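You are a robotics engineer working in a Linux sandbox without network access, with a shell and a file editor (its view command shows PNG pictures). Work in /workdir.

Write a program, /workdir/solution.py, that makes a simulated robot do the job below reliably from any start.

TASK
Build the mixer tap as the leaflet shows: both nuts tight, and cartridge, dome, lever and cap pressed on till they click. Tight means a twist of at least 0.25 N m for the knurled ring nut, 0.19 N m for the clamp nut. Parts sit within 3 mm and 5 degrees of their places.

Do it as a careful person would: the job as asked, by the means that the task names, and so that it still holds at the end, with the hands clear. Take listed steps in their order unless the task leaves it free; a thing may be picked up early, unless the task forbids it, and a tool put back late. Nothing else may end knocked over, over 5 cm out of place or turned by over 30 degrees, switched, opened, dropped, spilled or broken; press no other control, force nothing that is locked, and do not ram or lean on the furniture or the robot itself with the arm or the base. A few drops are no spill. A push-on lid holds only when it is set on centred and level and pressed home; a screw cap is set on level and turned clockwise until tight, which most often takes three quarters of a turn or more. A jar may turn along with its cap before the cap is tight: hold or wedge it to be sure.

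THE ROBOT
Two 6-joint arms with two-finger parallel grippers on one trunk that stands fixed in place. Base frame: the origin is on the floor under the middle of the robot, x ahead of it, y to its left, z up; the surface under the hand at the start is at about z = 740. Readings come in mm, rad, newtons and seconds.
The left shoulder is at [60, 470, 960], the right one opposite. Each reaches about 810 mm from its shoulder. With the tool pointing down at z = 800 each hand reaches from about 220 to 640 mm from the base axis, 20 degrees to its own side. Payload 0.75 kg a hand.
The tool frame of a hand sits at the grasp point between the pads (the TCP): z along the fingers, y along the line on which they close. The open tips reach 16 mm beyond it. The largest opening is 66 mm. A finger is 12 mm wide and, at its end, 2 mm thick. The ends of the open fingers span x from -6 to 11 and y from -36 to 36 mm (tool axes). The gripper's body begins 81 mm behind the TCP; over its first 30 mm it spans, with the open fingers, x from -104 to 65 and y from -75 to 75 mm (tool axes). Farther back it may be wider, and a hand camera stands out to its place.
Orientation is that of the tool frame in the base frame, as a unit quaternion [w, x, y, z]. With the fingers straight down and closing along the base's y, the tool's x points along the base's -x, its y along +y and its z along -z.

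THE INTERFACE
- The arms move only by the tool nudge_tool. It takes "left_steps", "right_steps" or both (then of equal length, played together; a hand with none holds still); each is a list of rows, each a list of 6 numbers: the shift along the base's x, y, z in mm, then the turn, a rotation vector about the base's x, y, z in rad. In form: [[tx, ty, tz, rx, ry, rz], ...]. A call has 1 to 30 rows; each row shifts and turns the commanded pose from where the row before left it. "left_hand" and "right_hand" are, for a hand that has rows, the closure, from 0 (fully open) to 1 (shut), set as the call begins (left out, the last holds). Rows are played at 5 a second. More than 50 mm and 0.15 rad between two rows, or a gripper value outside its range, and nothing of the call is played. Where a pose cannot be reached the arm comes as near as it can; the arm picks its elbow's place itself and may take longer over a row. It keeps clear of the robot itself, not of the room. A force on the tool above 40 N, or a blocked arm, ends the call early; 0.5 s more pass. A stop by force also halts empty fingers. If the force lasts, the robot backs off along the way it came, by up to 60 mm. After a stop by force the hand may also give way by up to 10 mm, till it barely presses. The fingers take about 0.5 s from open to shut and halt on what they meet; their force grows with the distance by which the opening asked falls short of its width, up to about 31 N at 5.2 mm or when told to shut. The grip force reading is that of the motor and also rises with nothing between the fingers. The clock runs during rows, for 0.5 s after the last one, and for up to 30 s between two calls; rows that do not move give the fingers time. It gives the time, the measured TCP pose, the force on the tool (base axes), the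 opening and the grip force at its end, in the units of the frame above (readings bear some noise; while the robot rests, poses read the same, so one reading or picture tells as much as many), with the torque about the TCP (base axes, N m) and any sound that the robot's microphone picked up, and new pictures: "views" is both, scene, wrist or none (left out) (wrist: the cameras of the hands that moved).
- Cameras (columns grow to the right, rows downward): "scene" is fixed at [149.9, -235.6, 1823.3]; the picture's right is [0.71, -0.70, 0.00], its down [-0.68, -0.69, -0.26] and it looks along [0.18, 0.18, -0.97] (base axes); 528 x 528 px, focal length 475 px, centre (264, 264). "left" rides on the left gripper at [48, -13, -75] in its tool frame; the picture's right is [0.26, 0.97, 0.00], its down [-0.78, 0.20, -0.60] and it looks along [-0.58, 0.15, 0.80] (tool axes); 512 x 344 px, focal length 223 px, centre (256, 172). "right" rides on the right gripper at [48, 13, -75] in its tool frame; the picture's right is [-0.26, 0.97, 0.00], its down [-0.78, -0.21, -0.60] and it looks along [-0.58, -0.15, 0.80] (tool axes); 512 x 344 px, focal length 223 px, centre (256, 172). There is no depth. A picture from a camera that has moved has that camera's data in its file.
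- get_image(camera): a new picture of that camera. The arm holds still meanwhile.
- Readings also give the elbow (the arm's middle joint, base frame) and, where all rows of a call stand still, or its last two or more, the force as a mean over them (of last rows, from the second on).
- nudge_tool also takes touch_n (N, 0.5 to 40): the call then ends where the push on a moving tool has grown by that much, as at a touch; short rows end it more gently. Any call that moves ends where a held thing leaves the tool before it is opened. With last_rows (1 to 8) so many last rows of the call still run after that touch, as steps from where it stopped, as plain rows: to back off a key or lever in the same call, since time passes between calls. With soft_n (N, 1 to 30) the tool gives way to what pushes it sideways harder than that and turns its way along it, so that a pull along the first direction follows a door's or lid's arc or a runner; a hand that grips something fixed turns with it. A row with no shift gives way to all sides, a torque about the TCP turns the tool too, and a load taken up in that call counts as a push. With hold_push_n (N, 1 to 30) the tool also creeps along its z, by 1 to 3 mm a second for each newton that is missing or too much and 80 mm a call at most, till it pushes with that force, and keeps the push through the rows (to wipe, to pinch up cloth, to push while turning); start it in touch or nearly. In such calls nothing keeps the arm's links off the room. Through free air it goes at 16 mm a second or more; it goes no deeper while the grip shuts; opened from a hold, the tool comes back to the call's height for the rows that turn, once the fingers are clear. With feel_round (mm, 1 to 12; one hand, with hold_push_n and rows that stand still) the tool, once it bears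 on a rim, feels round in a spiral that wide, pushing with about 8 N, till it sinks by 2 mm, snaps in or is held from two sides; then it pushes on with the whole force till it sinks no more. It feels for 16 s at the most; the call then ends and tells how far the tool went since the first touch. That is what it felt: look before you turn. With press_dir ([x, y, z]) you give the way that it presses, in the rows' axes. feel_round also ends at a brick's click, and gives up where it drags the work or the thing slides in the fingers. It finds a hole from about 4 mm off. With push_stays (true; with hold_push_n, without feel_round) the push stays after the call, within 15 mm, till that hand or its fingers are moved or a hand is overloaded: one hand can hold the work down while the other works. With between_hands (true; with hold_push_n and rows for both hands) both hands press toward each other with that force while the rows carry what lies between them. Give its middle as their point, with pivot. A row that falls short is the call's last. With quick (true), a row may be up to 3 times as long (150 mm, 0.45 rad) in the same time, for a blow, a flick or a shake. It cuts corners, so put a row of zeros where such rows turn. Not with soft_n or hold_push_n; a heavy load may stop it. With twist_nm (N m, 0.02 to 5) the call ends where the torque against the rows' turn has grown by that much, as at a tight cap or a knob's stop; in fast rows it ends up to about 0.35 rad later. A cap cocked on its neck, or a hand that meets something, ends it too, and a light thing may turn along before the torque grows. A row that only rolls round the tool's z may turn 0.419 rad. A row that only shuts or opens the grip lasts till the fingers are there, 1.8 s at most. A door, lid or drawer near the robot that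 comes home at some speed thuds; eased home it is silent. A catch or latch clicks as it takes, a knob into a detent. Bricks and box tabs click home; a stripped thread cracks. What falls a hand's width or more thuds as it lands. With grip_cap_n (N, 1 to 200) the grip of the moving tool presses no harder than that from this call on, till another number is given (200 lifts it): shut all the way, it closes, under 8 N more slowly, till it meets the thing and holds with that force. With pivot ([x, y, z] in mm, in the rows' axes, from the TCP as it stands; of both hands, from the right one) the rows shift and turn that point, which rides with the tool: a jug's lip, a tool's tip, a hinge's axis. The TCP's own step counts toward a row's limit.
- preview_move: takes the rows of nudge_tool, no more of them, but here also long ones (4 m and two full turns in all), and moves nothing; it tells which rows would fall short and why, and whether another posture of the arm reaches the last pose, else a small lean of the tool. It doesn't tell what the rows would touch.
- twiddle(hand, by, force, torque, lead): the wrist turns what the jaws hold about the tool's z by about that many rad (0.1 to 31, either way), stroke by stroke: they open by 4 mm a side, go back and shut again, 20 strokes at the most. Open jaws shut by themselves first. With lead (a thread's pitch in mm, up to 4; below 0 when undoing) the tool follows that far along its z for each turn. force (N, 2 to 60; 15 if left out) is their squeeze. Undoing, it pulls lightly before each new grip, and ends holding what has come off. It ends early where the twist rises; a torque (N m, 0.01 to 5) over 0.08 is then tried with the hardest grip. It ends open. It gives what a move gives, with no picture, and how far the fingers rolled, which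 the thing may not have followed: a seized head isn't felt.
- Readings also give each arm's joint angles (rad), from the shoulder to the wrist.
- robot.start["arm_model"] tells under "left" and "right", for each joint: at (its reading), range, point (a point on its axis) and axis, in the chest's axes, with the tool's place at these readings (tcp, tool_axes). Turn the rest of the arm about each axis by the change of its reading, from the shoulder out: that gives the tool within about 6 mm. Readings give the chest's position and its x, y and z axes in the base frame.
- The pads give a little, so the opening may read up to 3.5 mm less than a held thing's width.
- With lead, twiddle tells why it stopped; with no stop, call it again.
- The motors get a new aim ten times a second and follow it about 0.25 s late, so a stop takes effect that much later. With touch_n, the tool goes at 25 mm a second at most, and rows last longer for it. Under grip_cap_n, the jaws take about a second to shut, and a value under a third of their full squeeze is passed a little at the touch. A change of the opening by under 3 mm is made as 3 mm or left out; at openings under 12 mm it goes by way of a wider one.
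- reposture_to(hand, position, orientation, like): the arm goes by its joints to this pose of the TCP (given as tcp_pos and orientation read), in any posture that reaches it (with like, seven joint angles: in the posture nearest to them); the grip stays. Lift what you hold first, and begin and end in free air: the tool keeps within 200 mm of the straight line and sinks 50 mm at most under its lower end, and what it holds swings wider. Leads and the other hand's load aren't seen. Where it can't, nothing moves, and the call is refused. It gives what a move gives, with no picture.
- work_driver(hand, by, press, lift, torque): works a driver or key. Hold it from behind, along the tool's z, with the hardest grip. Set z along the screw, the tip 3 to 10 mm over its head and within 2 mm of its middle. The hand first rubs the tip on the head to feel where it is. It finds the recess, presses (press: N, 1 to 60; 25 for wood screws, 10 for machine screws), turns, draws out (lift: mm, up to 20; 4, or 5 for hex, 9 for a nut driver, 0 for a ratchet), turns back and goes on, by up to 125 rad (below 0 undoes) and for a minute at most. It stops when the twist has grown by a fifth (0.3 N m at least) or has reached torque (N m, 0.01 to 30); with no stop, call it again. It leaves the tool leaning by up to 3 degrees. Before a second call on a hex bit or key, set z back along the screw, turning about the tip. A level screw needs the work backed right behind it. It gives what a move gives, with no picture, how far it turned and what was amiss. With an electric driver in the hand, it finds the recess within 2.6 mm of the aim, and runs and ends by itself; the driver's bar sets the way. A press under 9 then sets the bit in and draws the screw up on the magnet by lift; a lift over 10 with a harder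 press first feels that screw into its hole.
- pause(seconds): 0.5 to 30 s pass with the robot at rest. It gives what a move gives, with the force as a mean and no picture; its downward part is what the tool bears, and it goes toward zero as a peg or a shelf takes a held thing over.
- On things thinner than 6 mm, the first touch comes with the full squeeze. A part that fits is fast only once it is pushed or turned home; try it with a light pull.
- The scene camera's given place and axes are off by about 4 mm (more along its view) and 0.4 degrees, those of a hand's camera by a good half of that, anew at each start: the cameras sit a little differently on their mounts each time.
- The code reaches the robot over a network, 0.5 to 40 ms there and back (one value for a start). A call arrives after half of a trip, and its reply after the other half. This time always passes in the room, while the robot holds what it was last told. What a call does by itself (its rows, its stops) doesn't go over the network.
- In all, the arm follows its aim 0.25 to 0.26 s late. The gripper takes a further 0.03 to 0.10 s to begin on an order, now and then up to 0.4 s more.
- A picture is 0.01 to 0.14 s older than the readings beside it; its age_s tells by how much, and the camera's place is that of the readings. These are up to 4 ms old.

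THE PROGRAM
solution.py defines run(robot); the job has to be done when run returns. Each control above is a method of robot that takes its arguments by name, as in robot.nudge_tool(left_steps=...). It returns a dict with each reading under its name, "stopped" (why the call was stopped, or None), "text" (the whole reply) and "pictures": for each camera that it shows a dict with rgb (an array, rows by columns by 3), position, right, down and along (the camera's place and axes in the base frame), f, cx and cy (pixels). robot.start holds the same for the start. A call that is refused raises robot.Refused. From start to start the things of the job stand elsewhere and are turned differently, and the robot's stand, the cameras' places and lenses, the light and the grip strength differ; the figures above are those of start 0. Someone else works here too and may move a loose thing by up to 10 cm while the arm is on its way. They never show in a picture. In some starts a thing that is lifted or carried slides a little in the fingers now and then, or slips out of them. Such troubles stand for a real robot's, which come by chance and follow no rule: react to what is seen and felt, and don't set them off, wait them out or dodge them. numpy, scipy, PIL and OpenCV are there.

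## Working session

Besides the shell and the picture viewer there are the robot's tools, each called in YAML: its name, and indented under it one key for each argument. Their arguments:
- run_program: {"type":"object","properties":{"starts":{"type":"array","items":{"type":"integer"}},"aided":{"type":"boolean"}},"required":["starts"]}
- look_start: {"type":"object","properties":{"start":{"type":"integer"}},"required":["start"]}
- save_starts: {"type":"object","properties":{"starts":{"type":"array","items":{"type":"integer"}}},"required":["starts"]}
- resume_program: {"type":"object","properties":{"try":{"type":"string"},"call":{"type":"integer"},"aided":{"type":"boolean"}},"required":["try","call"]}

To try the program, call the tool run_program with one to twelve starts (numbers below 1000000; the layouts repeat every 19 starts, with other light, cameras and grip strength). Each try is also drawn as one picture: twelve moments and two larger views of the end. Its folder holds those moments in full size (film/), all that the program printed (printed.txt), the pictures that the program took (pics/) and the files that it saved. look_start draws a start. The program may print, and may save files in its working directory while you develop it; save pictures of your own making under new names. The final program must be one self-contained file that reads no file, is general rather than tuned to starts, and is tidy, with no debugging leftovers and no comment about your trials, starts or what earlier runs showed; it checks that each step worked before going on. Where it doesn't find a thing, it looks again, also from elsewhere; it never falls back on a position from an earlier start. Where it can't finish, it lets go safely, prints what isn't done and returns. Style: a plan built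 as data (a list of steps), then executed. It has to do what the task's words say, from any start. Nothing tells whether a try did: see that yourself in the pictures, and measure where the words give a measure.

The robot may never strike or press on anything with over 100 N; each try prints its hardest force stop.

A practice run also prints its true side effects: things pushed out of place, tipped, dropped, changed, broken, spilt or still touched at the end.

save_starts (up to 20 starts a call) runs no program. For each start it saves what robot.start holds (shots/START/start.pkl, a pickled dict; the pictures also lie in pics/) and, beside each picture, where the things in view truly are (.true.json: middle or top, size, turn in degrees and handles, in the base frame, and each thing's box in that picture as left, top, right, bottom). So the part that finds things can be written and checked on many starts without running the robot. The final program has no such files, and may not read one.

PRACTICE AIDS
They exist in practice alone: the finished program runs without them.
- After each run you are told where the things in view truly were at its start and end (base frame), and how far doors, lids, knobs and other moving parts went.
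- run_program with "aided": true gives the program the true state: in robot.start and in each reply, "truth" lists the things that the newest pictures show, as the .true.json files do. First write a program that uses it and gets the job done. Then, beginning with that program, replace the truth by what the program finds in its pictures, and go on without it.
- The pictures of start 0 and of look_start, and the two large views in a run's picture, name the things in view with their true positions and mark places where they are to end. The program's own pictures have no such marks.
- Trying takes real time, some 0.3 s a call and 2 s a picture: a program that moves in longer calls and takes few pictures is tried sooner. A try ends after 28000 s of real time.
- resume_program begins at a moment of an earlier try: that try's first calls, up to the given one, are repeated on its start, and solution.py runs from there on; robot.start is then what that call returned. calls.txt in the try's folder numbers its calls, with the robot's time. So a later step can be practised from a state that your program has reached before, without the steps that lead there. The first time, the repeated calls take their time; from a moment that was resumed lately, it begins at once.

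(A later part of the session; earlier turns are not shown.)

```bash
cd /workdir; cat src/a_base.py src/b_shapes.py src/c_models.py
```

```text
import functools
import itertools
import math
from dataclasses import dataclass

import cv2
import numpy as np
from scipy.spatial.transform import Rotation

X, Y, Z = np.eye(3)
DOWN = np.diag([-1.0, 1.0, -1.0])   # fingers straight down, closing along the base's y
HANDS = ("left", "right")


class Trouble(Exception):
    """A step did not work out."""


# ---------------------------------------------------------------- geometry

def turn(vector):
    return cv2.Rodrigues(np.asarray(vector, float))[0]


def turn_of(matrix):
    return Rotation.from_matrix(matrix).as_rotvec()


def about(axis, degrees):
    return turn(unit(axis) * math.radians(degrees))


def unit(v):
    v = np.asarray(v, float)
    return v / (np.linalg.norm(v, axis=-1, keepdims=True) + 1e-12)


def norm(v):
    return np.linalg.norm(v, axis=-1)


def angle(a, b):
    return math.degrees(math.acos(np.clip(unit(a) @ unit(b), -1, 1)))


def bearing(v):
    return math.degrees(math.atan2(v[1], v[0]))


def wrap(degrees):
    return (degrees + 180) % 360 - 180


def swing(a, b):
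    """The least rotation that takes direction a to direction b."""
    axis = np.cross(a, b)
    if norm(axis) < 1e-9:
        axis = np.cross(a, X if abs(unit(a)[0]) < 0.9 else Y)
    return about(axis, angle(a, b))


class Pose:
    """A place p (mm) and axes R; poses compose with @, and calling one maps points."""

    def __init__(self, p=(0, 0, 0), R=np.eye(3)):
        self.p, self.R = np.array(p, float), np.array(R, float)

    def __call__(self, points):
        return np.asarray(points, float) @ self.R.T + self.p

    def __matmul__(self, other):
        return Pose(self(other.p), self.R @ other.R)

    @property
    def inv(self):
        return Pose(-self.p @ self.R, self.R.T)

    @property
    def z(self):
        return self.R[:, 2]

    def shifted(self, shift):
        return Pose(self.p + shift, self.R)

    def turned(self, rotation, pivot=None):
        pivot = self.p if pivot is None else np.asarray(pivot, float)
        return Pose(rotation @ (self.p - pivot) + pivot, rotation @ self.R)

    def toward(self, other, share):
        return Pose(self.p + (other.p - self.p) * share, turn(turn_of(other.R @ self.R.T) * share) @ self.R)

    def gap(self, other):
        """Distance (mm) and angle (degrees) to another pose."""
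        return norm(other.p - self.p), math.degrees(norm(turn_of(other.R @ self.R.T)))


# ---------------------------------------------------------------- shapes

# How a surface differs in colour from what lies beside it; ANY takes an edge of either sense.
BRIGHT = unit([1, 1, 1])
DARK = -BRIGHT
RED = unit([1, -0.6, -0.4])
BRASS = unit([0.7, 0.15, -0.85])
BLUE = unit([-0.7, -0.15, 0.85])
WOOD = unit([1, 0.3, -0.4])
METAL = np.array([12, -12, 0])   # lighter or darker, but less green than the board and the table
ANY = np.zeros(3)
IN, OUT, TOP, FOOT = -1, 1, 1, -1
SKYLINE, CREASE, FLANK = 0, 1, 2


def wire(centres, tangents, side, face, radius, tint, kind, step):
    """Samples of a rounded edge between two faces with the normals `side` and `face`."""
    rows = np.zeros((len(centres), 18))
    for k, part in enumerate((centres, tangents, side, face, tint)):
        rows[:, 3 * k:3 * k + 3] = part
    rows[:, 15:] = radius, kind, step
    return rows


def rim(r, z, side, face, tint, kind=SKYLINE, radius=0.0):
    """A circular edge about the z axis. A SKYLINE shows only as an outline, a CREASE always."""
    t = np.linspace(0, 2 * np.pi, int(max(r * 2.2, 20)), endpoint=False)
    out = np.c_[np.cos(t), np.sin(t), 0 * t]
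    centres = out * (r - side * radius) + Z * (z - face * radius)
    return [wire(centres, np.cross(Z, out), side * out, face * Z, radius, tint, kind, r * t[1])]


def line(a, b, side, face, tint, kind=SKYLINE, radius=0.0, step=3.0):
    a, b = np.array(a, float), np.array(b, float)
    count = max(2, round(norm(b - a) / step))
    centres = a + np.outer((np.arange(count) + 0.5) / count, b - a)
    if kind != FLANK:
        centres -= radius * (side + face)
    return [wire(centres, unit(b - a), side, face, radius, tint, kind, norm(b - a) / count)]


def flanks(a, b, r, tint):
    """The two straight outlines of a cylinder."""
    return line(a, b, 0 * X, 0 * X, tint, FLANK, r) + line(b, a, 0 * X, 0 * X, tint, FLANK, r)


def posed(wires, pose):
    return [np.c_[pose(rows[:, :3]), (rows[:, 3:12].reshape(-1, 3) @ pose.R.T).reshape(-1, 9), rows[:, 12:]] for rows in wires]


def faint(wires):
    """Edges of chrome that mirrors what it stands on count for less."""
    return [rows * np.r_[np.ones(17), 0.25] for rows in wires]


def frame(block, tint, radius=0.0, step=3.0, top=SKYLINE, foot=True):
    """The level edges of a block."""
    wires, low, high = [], block.low, block.high
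    for along, across in ((0, 1), (1, 0)):
        for side, edge in ((-1, low), (1, high)):
            for face, z, kind in [(TOP, high[2], top)] + foot * [(FOOT, low[2], SKYLINE)]:
                a, b = np.array([0, 0, z], float), np.array([0, 0, z], float)
                a[across] = b[across] = edge[across]
                a[along], b[along] = low[along] + 1.5, high[along] - 1.5
                wires += line(a, b, side * np.eye(3)[across], face * Z, tint, kind, radius, step)
    return wires


def steps(first, last, step):
    return np.linspace(first, last, int(np.max(np.abs(np.subtract(last, first))) / step) + 2)


def grid(*axes):
    return np.stack(np.meshgrid(*axes, indexing="ij"), -1).reshape(-1, len(axes))


class Tube:
    """A hollow or full cylinder about the z axis."""

    def __init__(self, inner, outer, foot, top):
        self.inner, self.outer, self.foot, self.top = inner, outer, foot, top

    def hides(self, points, eye):
        ray = unit(eye - points) + 1e-9
        ends = (np.array([self.foot + 0.6, self.top - 0.6])[:, None] - points[:, 2]) / ray[:, 2]
        near, far = np.maximum(ends.min(0), 0.5), np.minimum(ends.max(0), norm(eye - points))
        closest = -(points * ray)[:, :2].sum(1) / (ray[:, :2] ** 2).sum(1)
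        r = [norm(points[:, :2] + ray[:, :2] * t[:, None]) for t in (near, far, np.clip(closest, near, far))]
        return (near < far) & (r[2] < self.outer - 0.6) & (np.maximum(r[0], r[1]) > self.inner + 0.6)

    def depth(self, points):
        r, z = norm(points[..., :2]), points[..., 2]
        return np.min([self.outer - r, r - (self.inner or -99), z - self.foot, self.top - z], axis=0)

    def surface(self, step):
        circles = [(self.outer, z) for z in steps(self.foot, self.top, step)]
        circles += [(r, z) for r in steps(self.inner, self.outer, step)[:-1] for z in (self.foot, self.top)]
        return np.array([(r * math.cos(t), r * math.sin(t), z) for r, z in circles
                         for t in steps(0, 2 * np.pi, step / (r + step))[1:]])


class Placed:
    """A solid or a whole shape, at a pose."""

    def __init__(self, solid, pose):
        self.solid, self.pose, self.back = solid, pose, pose.inv

    def hides(self, points, eye):
        return self.solid.hides(self.back(points), self.back(eye))

    def depth(self, points):
        return self.solid.depth(self.back(points))

    def surface(self, step):
        return self.pose(self.solid.surface(step))


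def rod(a, b, r):
    return Placed(Tube(0, r, 0, norm(np.subtract(b, a))), Pose(a, swing(Z, np.subtract(b, a))))


class Block:
    def __init__(self, low, high):
        self.low, self.high = np.array(low, float), np.array(high, float)

    def hides(self, points, eye):
        ends = (np.array([self.low + 0.9, self.high - 0.9])[:, None] - points) / (unit(eye - points) + 1e-9)
        return np.maximum(ends.min(0).max(1), 0.5) < np.minimum(ends.max(0).min(1), norm(eye - points))

    def depth(self, points):
        return np.minimum(points - self.low, self.high - points).min(-1)

    def surface(self, step):
        points = grid(*(steps(a, b, step) for a, b in zip(self.low, self.high)))
        return points[self.depth(points) < 1e-6]


class Shape:
    """The edges by which a thing is known, the solids that it is made of, and its centre of mass."""

    def __init__(self, wires, solids, centre=(0, 0, 0)):
        self.wires, self.solids, self.centre = np.concatenate(wires), solids, np.array(centre, float)

    @staticmethod
    def beside(wires, points, ways):
        """Points just off the outline. What shows of a chrome cylinder is narrower than it is."""
        return points + ways * (0.5 + 0.25 * wires[:, 15:16] * (wires[:, 16:17] == FLANK))

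    def hides(self, points, eye):
        """Which points (in this shape's frame) lie behind it, as seen from the eye."""
        return np.any([solid.hides(points, eye) for solid in self.solids], axis=0)

    def depth(self, points):
        """How deep points lie inside it."""
        return np.max([solid.depth(points) for solid in self.solids], axis=0)

    @functools.cache
    def surface(self, step):
        points = np.concatenate([solid.surface(step) for solid in self.solids])
        return points[self.depth(points) < 0.5]

    def radius(self):
        return norm(self.surface(4) - self.centre).max()


def outline(wires, eye):
    """Where the wires show from the eye (or from many eyes): points, outward ways, and which show."""
    centre, tangent, side, face = (wires[:, 3 * k:3 * k + 3] for k in range(4))
    radius, kind = wires[:, 15:16], wires[:, 16]
    sight = eye[..., None, :] - centre
    out = unit(np.cross(tangent, sight))
    on_side, on_face = (sight * side).sum(-1) > 0, (sight * face).sum(-1) > 0
    skyline, crease = on_side != on_face, on_side & on_face & (kind == CREASE)
    way = np.where(crease[..., None], side, side + face)
    out = np.where((out * way).sum(-1, keepdims=True) < 0, -out, out)
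    points = centre + radius * np.where(crease[..., None], 0.7 * (side + face), out)
    return points, out, skyline | crease | (kind == FLANK)


@dataclass(eq=False)
class Thing:
    name: str
    shape: Shape
    pose: Pose

    @property
    def centre(self):
        return self.pose(self.shape.centre)


# ---------------------------------------------------------------- the board and the tap's parts
# Each part's frame has its origin in the middle of its foot and z up, as it sits on the tap.

TABLE_Z, BOARD_Z = 740.0, 756.0
SLAB = Block((-105, -340, -16), (105, 340, 0))
RAILS = [Block((x - 34, y + dy - 3.5, 0), (x + 34, y + dy + 3.5, 7))
         for x, y in ((-50, 125), (-50, 210), (50, 210)) for dy in (-12, 12)]
RESTS = [Block((46, -325, 0), (78, -293, 21)), Block((-81, -301, 0), (-55, -283, 14))]
BOARD = Shape(frame(SLAB, DARK, 2.5, 8) + sum((frame(b, WOOD, 0.5) for b in RAILS + RESTS), []), [SLAB] + RAILS + RESTS)
PLATE = Block((-60, -75, 0), (60, 75, 14))
PIPE = np.array([(-27, 0, 27.5), (-202, 0, 50.3)])

SHAPES = {
    "body": Shape(frame(PLATE, BRIGHT, 1.0, 5, CREASE, False) + flanks((0, 0, 16), (0, 0, 100), 22, BRASS)
                  + rim(17.7, 127.6, IN, TOP, ANY, CREASE) + rim(20.2, 127.6, OUT, TOP, BRASS),
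                  [PLATE, Tube(0, 22, 14, 97), Tube(17.7, 22, 97, 112), Tube(17.7, 20.2, 112, 128)], (0, 0, 20)),
    "base seal": Shape(rim(28, 5, OUT, TOP, DARK, radius=0.8) + rim(28, 0, OUT, FOOT, DARK, radius=0.8)
                       + rim(23, 5, IN, TOP, DARK, radius=1.2) + rim(23, 0, IN, FOOT, DARK, radius=1.2),
                       [Tube(23, 28, 0, 5)], (0, 0, 2.5)),
    "base ring": Shape(rim(22.7, 12, IN, TOP, METAL, CREASE) + rim(29.5, 10, OUT, TOP, METAL, CREASE),
                       [Tube(22.7, 29.5, 0, 10), Tube(22.7, 27, 10, 12)], (0, 0, 5.5)),
    "slide ring": Shape(rim(27.5, 7, OUT, TOP, BRIGHT) + rim(27.4, 0.2, OUT, FOOT, BRIGHT)
                        + rim(23, 6.7, IN, TOP, BRIGHT) + rim(23.1, 0.8, IN, FOOT, BRIGHT),
                        [Tube(23, 27.5, 0, 7)], (0, 0, 3.5)),
    "spout": Shape(rim(22.6, 55.5, IN, TOP, METAL, CREASE) + rim(28, 55.7, OUT, TOP, METAL, CREASE)
                   + faint(rim(28, 0, OUT, FOOT, ANY, CREASE) + rim(22.6, 0, IN, FOOT, ANY, CREASE))
                   + flanks((0, 0, 2), (0, 0, 54), 23, METAL) + flanks(*PIPE, 9.5, METAL)
                   + posed(rim(11.3, 0, OUT, TOP, METAL), Pose(PIPE[1], swing(Z, PIPE[1] - PIPE[0])))
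                   + flanks((-186, 0, 36), (-186, 0, 22), 10, ANY),
                   [Tube(22.6, 28, 0, 56), rod(*PIPE, 11.5), rod((-186, 0, 46), (-186, 0, 21), 11.5)], (-60, 0, 33)),
    "ring nut": Shape(rim(23, 11.7, IN, TOP, METAL, CREASE) + rim(27.9, 11.7, OUT, TOP, METAL, CREASE),
                      [Tube(23, 27.9, 0, 12)], (0, 0, 6)),
    "cartridge": Shape(flanks((0, 0, 2), (0, 0, 36), 17.5, BLUE) + rim(17.5, 0.5, OUT, FOOT, BLUE, radius=1)
                       + rim(17.5, 36.8, OUT, TOP, BLUE, radius=1) + rim(12, 49.7, OUT, TOP, BRIGHT, radius=1)
                       + flanks((0, 0, 40), (0, 0, 49), 12, BRIGHT)
                       + flanks((0, 0, 53), (0, 0, 67), 4.4, BRASS) + rim(4.4, 68.5, OUT, TOP, BRASS),
                       [Tube(0, 17.5, 0, 38), Tube(0, 12, 38, 50.5), Tube(0, 4.4, 50.5, 69)], (0, 0, 24)),
    "clamp nut": Shape(rim(24.7, 20.3, OUT, TOP, BRASS, CREASE, 1) + rim(12.3, 21, IN, TOP, BRASS, CREASE)
                       + rim(24.5, 0.3, OUT, FOOT, BRASS, CREASE) + rim(21, 0, IN, FOOT, BRASS, CREASE),
                       [Tube(21, 24.5, 0, 18), Tube(12.3, 24.5, 18, 21)], (0, 0, 13)),
    "limiter ring": Shape(rim(16, 8, OUT, TOP, RED) + rim(15.7, 0, OUT, FOOT, RED)
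                          + rim(12.3, 8, IN, TOP, RED) + rim(12.7, 0.6, IN, FOOT, RED), [Tube(12.4, 16, 0, 8)], (0, 0, 4)),
    "dome": Shape(rim(16.4, 32, IN, TOP, METAL, CREASE) + rim(28, 24.8, OUT, TOP, METAL, CREASE)
                  + faint(rim(28, 0, OUT, FOOT, ANY, CREASE) + rim(25, 0, IN, FOOT, ANY, CREASE)),
                  [Tube(25, 28, 0, 25), Tube(16.4, 25, 25, 28), Tube(16.4, 20, 28, 32)], (0, 0, 17)),
    "lever": Shape(rim(21.9, 19.5, OUT, TOP, METAL, CREASE) + rim(7.8, 25.7, OUT, TOP, ANY, CREASE)
                   + faint(rim(22, 0, OUT, FOOT, ANY, CREASE))
                   + line((-25, 9, 19.6), (-108, 9, 19.6), Y, Z, METAL, CREASE)
                   + line((-25, -9, 19.6), (-108, -9, 19.6), -Y, Z, METAL, CREASE)
                   + line((-110, -8, 19.6), (-110, 8, 19.6), -X, Z, METAL, CREASE),
                   [Tube(0, 22, 0, 20), Tube(0, 7.8, 20, 27), Block((-110, -9, 14), (-20, 9, 20))], (-16, 0, 12)),
    "cap": Shape(rim(12.1, 10.2, OUT, TOP, DARK, radius=1) + rim(12, 0, OUT, FOOT, DARK)
                 + rim(8.6, 0, IN, FOOT, ANY, CREASE) + flanks((0, 0, 1), (0, 0, 9), 12, DARK),
                 [Tube(8.6, 12, 0, 7), Tube(0, 12, 7, 10.5)], (0, 0, 6)),
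}
POINTED = ("spout", "lever")      # the other parts are round
EITHER_WAY_UP = ("base seal", "slide ring", "ring nut", "limiter ring")


def joined(tap, name, height):
    """The shape of the tap with one more part on it. Of the added edges only those of coloured parts are relied on."""
    shape, seat = SHAPES[name], Pose(Z * height)
    coloured = shape.wires[abs(norm(shape.wires[:, 12:15]) - 1) < 0.01]
    return Shape([tap.wires] + posed([coloured], seat), tap.solids + [Placed(shape, seat)], tap.centre)
```

```bash
cd /workdir; cat src/e_kin.py src/g_arm.py src/h_space.py
```

```text
# ---------------------------------------------------------------- kinematics

class Linkage:
    """An arm as its motors see it. Angles: azimuth, upper arm from upright, elbow, forearm roll, wrist pitch, roll."""

    REAL = [0, 1, 3, 4, 5, 6]

    def __init__(self, model, chest):
        points, axes = np.array(model["point"]), np.array(model["axis"])
        self.shoulder = points[1] + chest
        self.upper, self.fore, self.hand = (norm(b - a) for a, b in
                                            ((points[1], points[3]), (points[3], points[5]), (points[5], model["tcp"])))
        mirror = np.sign(axes[0, 2])
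        self.signs = np.array([mirror, 1, 1, mirror, 1, mirror])
        crank = math.radians(angle(Z, points[3] - points[1])) - model["at"][1]
        self.zeros = np.array([0, crank, -crank, 0, 0, 0])
        self.limits = np.sort([self.angles(side) for side in np.array(model["range"]).T], axis=0)

    def angles(self, readings):
        return np.array(readings)[self.REAL] * self.signs + self.zeros

    def chain(self, q):
        """Each joint's axis and a point on it, and the tool's pose."""
        R, p, axes, points = np.eye(3), self.shoulder, [], []
        for axis, value, length in zip((Z, Y, Y, Z, Y, Z), q, (0, self.upper, self.fore, 0, self.hand, 0)):
            axes.append(R @ axis)
            points.append(p)
            R = R @ turn(axis * value)
            p = p + R[:, 2] * length
        return np.array(axes), np.array(points), Pose(p, R)

    def stretch(self, pose):
        """How far the wrist is from the shoulder, short of the arm's full length (mm, below 0 out of reach)."""
        return self.upper + self.fore - norm(pose.p - self.hand * pose.z - self.shoulder)

    def solve(self, pose):
        """The angles for a pose, with the elbow up and the wrist not flipped."""
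        x, y, z = pose.p - self.hand * pose.z - self.shoulder
        d = min(math.hypot(x, y, z), self.upper + self.fore - 1e-3)
        azimuth, lean = math.atan2(y, x), math.atan2(math.hypot(x, y), z)
        at_shoulder, at_wrist = (math.acos(np.clip((a * a + d * d - b * b) / (2 * a * d), -1, 1))
                                 for a, b in ((self.upper, self.fore), (self.fore, self.upper)))
        M = (turn(Z * azimuth) @ turn(Y * (lean + at_wrist))).T @ pose.R
        return np.array([azimuth, lean - at_shoulder, at_shoulder + at_wrist, math.atan2(M[1, 2], M[0, 2]),
                         math.acos(np.clip(M[2, 2], -1, 1)), math.atan2(M[2, 1], -M[2, 0])])

    def jacobian(self, q):
        axes, points, tool = self.chain(q)
        return np.c_[np.cross(axes, tool.p - points), axes].T


class Calibration:
    """How the true arm differs from its readings: joint zeros, the seat of its base, the seat of its camera."""

    SPREAD = np.r_[np.radians([0.8, 0.6, 0.7, 2.5, 2, 2.8]), 12, 12, 3, np.radians([0.5] * 2), 2.5, 2.5, 4, np.radians([0.2] * 3)]

    def __init__(self, linkage):
        self.linkage = linkage
        self.values = np.zeros(len(self.SPREAD))

    def correction(self, q):
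        """Takes what is read at the angles q to where it truly is."""
        axes, points, _ = self.linkage.chain(q)
        fix = Pose()
        for axis, point, zero in zip(axes[::-1], points[::-1], self.values[5::-1]):
            fix = fix.turned(turn(axis * zero), point)
        return fix.turned(turn([*self.values[9:11], 0]), self.linkage.shoulder).shifted(self.values[6:9])

    def true(self, read):
        return self.correction(self.linkage.solve(read)) @ read

    def angles(self, true):
        """The readings at which the tool is truly at this pose."""
        seat = Pose().turned(turn([*self.values[9:11], 0]), self.linkage.shoulder).shifted(self.values[6:9])
        return self.linkage.solve(seat.inv @ true) - self.values[:6]

    def place(self, picture):
        """Puts a hand camera's picture where it was truly taken."""
        fix = self.correction(picture.angles)
        picture.camera = fix @ picture.given @ Pose(self.values[11:14], turn(self.values[14:]))
        picture.tool = fix @ picture.read

    def slopes(self, picture, points, pull):
        """How the points' pixels follow each value."""
        axes, pivots, _ = self.linkage.chain(picture.angles + self.values[:6])
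        camera = picture.camera
        joints = [(pull * np.cross(axis, points - pivot)).sum(1) for axis, pivot in zip(axes, pivots)]
        arm = np.c_[np.transpose(joints), pull, np.cross(points - self.linkage.shoulder, pull)[:, :2]]
        return -np.c_[arm, pull @ camera.R, np.cross(points - camera.p, pull) @ camera.R]


# ---------------------------------------------------------------- the arms

class Play:
    """By how much each joint's command must lead it: for its sag, and for its play either way. Learnt on the way.

    The state: the commanded pose's unknown offset (shift in the base frame, turn in the tool frame),
    and for each joint the sag per mm of lever, a passing bias, and half the play.
    """

    WIDTH = np.radians([0.12, 0.62, 0.38, 0.14, 0.17, 0.15])
    SAG = np.radians([0, 3.0, 1.3, 1.5, 1.3, 0]) / 1000
    STIFFNESS = np.array([350, 320, 450, 60, 80, 7]) * 1000.0     # N mm per rad
    BIAS, SLIP = math.radians(0.16), math.radians(0.13)
    JUMP = np.r_[15, 15, 15, np.radians([3, 3, 3])]               # of the offset, where the robot has changed the command itself

    def __init__(self, linkage):
        self.linkage = linkage
        self.state = np.r_[np.zeros(6), self.SAG, np.zeros(6), self.WIDTH]
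        self.doubt = np.diag(np.r_[np.zeros(6), self.SAG * 0.2, np.full(6, self.BIAS), self.WIDTH * 0.2] ** 2)

    @property
    def width(self):
        return self.state[18:]

    def terms(self, q, side):
        """The leads as a linear function of the state, and the tool's motion (turn in its own frame) per joint."""
        axes, points, tool = self.linkage.chain(q)
        motion = np.c_[np.cross(axes, tool.p - points), axes @ tool.R].T
        weight = np.array([tool.p, 0.35 * points[2] + 0.65 * points[4], points[4], tool.p, tool.p, tool.p])
        levers = (axes * np.cross(weight - points, Z)).sum(1)
        return np.c_[-np.linalg.inv(motion), np.diag(levers), np.eye(6), np.diag(side * np.ones(6))], motion

    def lead(self, q, side=0):
        return self.terms(q, side)[0] @ self.state

    def restart(self, q):
        """Returns the command that holds the arm where it stands, of which little is known."""
        self.state[:6], self.doubt[:6], self.doubt[:, :6] = 0, 0, 0
        spread = self.terms(q, 0)[1] * (self.WIDTH + np.radians([0.1, 0, 0, 0.1, 0.1, 1]))
        self.doubt[:6, :6] = spread @ spread.T
        return q + self.lead(q)

    def learn(self, q, lead, way, went, travel):
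        keep = np.ones(24)
        keep[12:18] = math.exp(-4 * travel - 0.02)
        self.state, self.doubt = self.state * keep, self.doubt * np.outer(keep, keep) + np.diag(1 - keep ** 2) * self.BIAS ** 2
        side = np.where(went, way, np.sign(lead - self.lead(q)))
        slopes = self.terms(q, side)[0]
        usual = np.sqrt((slopes @ self.doubt * slopes).sum(1) + self.SLIP ** 2)
        if np.any((lead - slopes @ self.state) * side > 7 * usual):
            NOTE("   jump", np.degrees(lead - slopes @ self.state), np.degrees(usual))
            self.doubt[:6, :6] += np.diag(self.JUMP ** 2)
        for joint, slope in enumerate(slopes):
            surprise, spread = lead[joint] - slope @ self.state, self.doubt @ slope
            if went[joint] or surprise * side[joint] > 0:
                gain = spread / (slope @ spread + self.SLIP ** 2)
                self.state, self.doubt = self.state + gain * surprise, self.doubt - np.outer(gain, spread)
        self.state[18:] = np.clip(self.width, self.WIDTH * 0.4, self.WIDTH * 1.7)


class Arm:
    """One arm. Poses are true poses of its TCP, angles are readings. Its commands are made joint by joint."""

    NOTCH = math.radians(0.088)     # the finest step of a joint's command

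    def __init__(self, robot, hand):
        self.robot, self.hand, self.fellow = robot, hand, None
        self.linkage = Linkage(robot.start["arm_model"][hand], np.array(robot.start["chest position"]))
        self.calibration, self.play = Calibration(self.linkage), Play(self.linkage)
        self.load = None
        self.clicked, self.gains = False, 1
        self.note(robot.start)
        self.lose_command()

    def note(self, reply):
        w, x, y, z = reply[self.hand + "_orientation"]
        self.read = Pose(reply[self.hand + "_tcp_pos"], Rotation.from_quat([x, y, z, w]).as_matrix())
        self.q = self.linkage.solve(self.read)
        self.opening, self.reply = reply[self.hand + "_gripper_width"], reply
        self.force, self.torque = np.array(reply[self.hand + "_wrist_force"]), np.array(reply[self.hand + "_torque"])

    def lose_command(self):
        """After a control has moved the command by itself, takes it to be where the arm stands."""
        self.command = self.play.restart(self.q)

    @property
    def pose(self):
        return self.calibration.true(self.read)

    def reaches(self, pose, spare=8.0):
        q, margin = self.calibration.angles(pose), 0.06 + 0.005 * spare
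        inside = np.all((q > self.linkage.limits[0] + margin) & (q < self.linkage.limits[1] - margin)) and q[4] > 0.3
        return inside and self.spare(pose) > spare

    def spare(self, pose):
        return self.linkage.stretch(pose.shifted(-self.calibration.values[6:9])) - 3

    def drawn_in(self, pose, spare=10.0):
        """A pose, shifted level toward the shoulder if it is beyond reach."""
        for _ in range(3):
            if (lack := spare - self.spare(pose)) > 0:
                pose = pose.shifted(unit((self.linkage.shoulder - pose.p + self.linkage.hand * pose.z) * [1, 1, 0]) * lack)
        return pose

    def angles(self, pose):
        """The angles for a pose, or for a near one if it is beyond the arm."""
        return np.clip(self.calibration.angles(self.drawn_in(pose, 0)), *self.linkage.limits + [[0.03], [-0.03]])

    def azimuth(self, point):
        return bearing(point - self.linkage.shoulder)

    def call(self, control, **arguments):
        try:
            reply = getattr(self.robot, control)(**arguments)
        except self.robot.Refused as refusal:
            raise Trouble(f"a move of the {self.hand} arm was refused: {refusal}") from refusal
        for arm in (self, self.fellow):
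            arm.note(reply)
        self.clicked |= any(text.startswith("heard") and ("snap" in text or "click" in text) for text in reply["text"].splitlines())
        return reply

    def send(self, commands, closure=None, **options):
        """Plays joint commands, one a row. Returns why they were cut short, or None."""
        rows, last = [], self.linkage.chain(self.command)[2]
        for command in commands:
            pose = self.linkage.chain(command)[2]
            row = offset(pose, last)
            parts = int(max(norm(row[:3]) / 49, norm(row[3:]) / 0.148)) + 1
            rows, last = rows + [(row / parts).tolist()] * parts, pose
        if closure is not None:
            options[self.hand + "_hand"] = closure
        for first in range(0, len(rows), 30):
            stopped = self.call("nudge_tool", **{self.hand + "_steps": rows[first:first + 30]}, **options)["stopped"]
            if stopped:
                self.lose_command()
                return stopped
        self.command = commands[-1]
        return None

    def follow(self, path, free=True, **options):
        """Takes the joints along a path of angles. In free air, learns from it where their play lies."""
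        start, last, since, way, commands = self.q, self.q, self.q, np.zeros(6), []
        side = (self.command - self.q - self.play.lead(self.q)) / self.play.width
        for q in path:
            moves = abs(q - last) > self.NOTCH * 0.8
            since = np.where(moves & (np.sign(q - last) != way), last, since)
            way, last = np.where(moves, np.sign(q - last), way), np.where(moves, q, last)
            side = np.where(moves, way, side)
            commands.append(last + self.play.lead(last, side))
        stopped = self.send(commands + commands[-1:], **options)
        if free and not stopped:
            went = way * (self.q - since) > self.NOTCH
            self.play.learn(self.q, self.command - self.q, way, went, norm((self.q - start)[:5]))
        return stopped

    def bearing_on(self, goal, force, tip=(0, 0, 0)):
        """The command with which the tool, held at a pose, bears on its point `tip` with a force."""
        q = self.angles(goal)
        yields = self.slopes(tip)[:3].T @ force / Play.STIFFNESS
        return q + yields + self.play.lead(q, np.sign(yields) * [0, 1, 0, 0, 0, 0])

    def line(self, goal, pace, start=None):
        """The angles along a straight way to a pose, with rows of at most `pace` mm."""
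        start = self.pose if start is None else start
        distance, degrees = start.gap(goal)
        count = int(max(distance, degrees * 4) / pace) + 1
        return [self.angles(start.toward(goal, (k + 1) / count)) for k in range(count)]

    def sweep(self, goal, start=None):
        """The angles along a way to a pose on which each joint turns evenly."""
        start, end = self.q if start is None else start, self.angles(goal)
        count = int(np.max(abs(end - start) / [0.07, 0.08, 0.08, 0.12, 0.12, 0.13])) + 2
        return list(np.linspace(start, end, count + 1)[1:])

    def slopes(self, tip):
        """How a point of the tool shifts, and the tool turns, with each joint."""
        slopes = self.linkage.jacobian(self.q + self.calibration.values[:6])
        slopes[:3] += np.cross(slopes[3:].T, self.pose.R @ tip).T
        return slopes

    def settle(self, goal, within=0.7, tip=(0, 0, 0), tries=6, height=0.5):
        """Corrects the pose, by the joints that do it best, till the tool's point `tip` is in place."""
        goal, weights = self.drawn_in(goal, 0), np.r_[1, 1, height, 40, 40, 20]
        for _ in range(tries):
            pose = self.pose
            miss = np.r_[goal(tip) - pose(tip), turn_of(goal.R @ pose.R.T)] * weights
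            if norm(miss[:3]) < within and norm(miss[3:]) < within * 1.2 or self.force[2] > 11:
                break
            slopes, options = self.slopes(tip) * weights[:, None], []
            for used in itertools.product((0, 1), repeat=6):
                step = np.linalg.lstsq(slopes * used, miss, rcond=None)[0]
                options.append((norm(slopes @ step - miss) ** 2 + ((slopes * used * Play.SLIP) ** 2).sum(), step))
            step = min(options[1:], key=lambda option: option[0])[1]
            self.follow([self.q + step / max(1, abs(step).max() / 0.05)])

    def go(self, path):
        if self.follow(path):
            raise Trouble(f"the {self.hand} arm was stopped: {self.reply['stopped']}")

    def move(self, goal, pace=25.0):
        self.go(self.line(goal, pace))

    def relax(self):
        """Takes off any push."""
        self.send([self.q + self.play.lead(self.q)] * 2)

    def wiggle(self, first, last, tip=(0, 0, 0)):
        """Leads the tool's tip twice round, by the wrist alone, on a radius that goes from first to last (mm)."""
        wrist = np.linalg.pinv(self.slopes(tip)[[0, 1, 5], 3:])
        turns = np.arange(1, 15) * (2 * np.pi / 7.4) + np.random.uniform(0, 2 * np.pi)
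        circle = np.linspace(first, last, len(turns))[:, None] * np.c_[np.cos(turns), np.sin(turns), 0 * turns]
        return self.send([self.command + np.r_[0, 0, 0, wrist @ shift] for shift in circle] + [self.command] * 2)

    def open(self, opening):
        if abs(self.opening - opening) > 1.5:
            self.send([self.command] * 3, 1 - opening / 66)

    def shut(self):
        self.send([self.command] * 5, 1.0)

    def look(self):
        self.send([self.command], views="wrist")
        picture = Picture(self.reply["pictures"][self.hand], self.gains)
        picture.read, picture.angles = self.read, self.q
        self.calibration.place(picture)
        picture.mask_fingers(picture.tool, self.opening)
        return picture


# ---------------------------------------------------------------- the workplace as a map of heights

LOW, HIGH = np.array([-296.0, -480.0]), np.array([260.0, 480.0])    # the mapped area, in the board's frame
TRUNK_X, TRUNK_Z = 197.0, 850.0     # the hands keep this far in front of the robot's own stand, or over it


class Relief:
    """The height of what stands at each place on and around the board."""

    CELL = 2.0
    SIZE = ((HIGH - LOW) / CELL).astype(int)

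    def __init__(self, board, heights=None):
        self.board, self.scale = board, np.float32(np.c_[board.R.T[:2, :2], board.inv.p[:2] - LOW] / self.CELL)
        self.heights = np.full(self.SIZE, TABLE_Z, np.float32) if heights is None else heights

    def cells(self, points):
        """The numbers of the cells under points."""
        rows, columns = (np.clip(points[..., 0] * a + points[..., 1] * b + c, 0, size - 1).astype(np.int32)
                         for (a, b, c), size in zip(self.scale, self.SIZE))
        return rows * np.int32(self.SIZE[1]) + columns

    def places(self):
        """The middle of each cell, at its height."""
        local = LOW + (grid(*map(np.arange, self.SIZE)) + 0.5) * self.CELL
        return np.c_[self.board(np.c_[local, 0 * local[:, 0]])[:, :2], self.heights.ravel()].reshape(*self.SIZE, 3)

    def at(self, points):
        return self.heights.take(self.cells(points))

    def plus(self, things, margin=0):
        """This relief with things added, each made wider by the margin."""
        tops = np.zeros_like(self.heights)
        for thing in things:
            points = thing.pose(thing.shape.surface(1.5))
            np.maximum.at(tops.reshape(-1), self.cells(points), np.float32(points[:, 2]))
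        return Relief(self.board, np.maximum(self.heights, widened(tops, margin)))

    def widened(self, margin):
        return Relief(self.board, widened(self.heights, margin))

    def lift(self, points):
        """By how much a body's points would have to rise to be clear of it."""
        return (self.at(points) - points[..., 2]).max(-1)


def widened(image, margin):
    """An image's high values spread by a margin (mm), or its low ones if that is negative."""
    size = 2 * round(abs(margin) / Relief.CELL) + 1
    disc = cv2.getStructuringElement(cv2.MORPH_ELLIPSE, (size, size))
    return (cv2.dilate if margin > 0 else cv2.erode)(image, disc, borderValue=0)


def bare_ground(board):
    ground = Relief(board)
    local = board.inv(Relief(board).places)[..., :2]
    for block in BOARD.solids:
        ground.heights[np.all((local > block.low[:2]) & (local < block.high[:2]), -1)] = BOARD_Z + block.high[2]
    return ground


def come_to_rest(shape, centres, axes, ground, strides=(14, 14, 14, 14, 7, 7, 3.5, 2, 1)):
    """Tips a shape, from each of the axes, till its centre of mass lies lowest at each of the places. Returns poses."""
    points = (shape.surface(min(shape.radius / 6, 10)) - shape.centre).astype(np.float32)
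    centres, axes = np.float32(np.multiply(centres, [1, 1, 0])), np.array(axes, np.float32)
    ways = [ground.board.R @ about(Z, yaw) @ X for yaw in range(0, 360, 45)]
    heights = ground.lift(points @ axes.swapaxes(1, 2) + centres[:, None])
    busy = np.arange(len(axes))
    for k, stride in enumerate(strides):
        tried = np.array([about(way, stride) for way in ways], np.float32)[:, None] @ axes[busy]
        lifts = np.array([ground.lift(points @ each.swapaxes(1, 2) + centres[busy, None]) for each in tried])
        best, each = lifts.argmin(0), np.arange(len(busy))
        lower = lifts[best, each] < heights[busy] - 0.02
        axes[busy[lower]], heights[busy[lower]] = tried[best, each][lower], lifts[best, each][lower]
        busy = busy[lower] if strides[k + 1:k + 2] == (stride,) else np.arange(len(axes))
    return [Pose(centre + Z * height - R @ shape.centre, R) for centre, height, R in zip(centres, heights, axes)]


@functools.cache
def stances(name):
    """The ways in which a part can lie on a flat top (z = 0), as poses with its centre of mass over the origin."""
    shape, flat = SHAPES[name], Relief(Pose(), np.zeros(Relief.SIZE, np.float32))
    axes = [np.eye(3), about(X, 90), about(X, -90), about(X, 180)]
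    poses = come_to_rest(shape, np.zeros((4, 3)), axes, flat, (4, 4, 4, 4, 2, 2, 1, 1, 0.5, 0.5) * (name in POINTED))
    return dict(zip(("upright", "on its side", "on its other side", "upside down"), poses))
```

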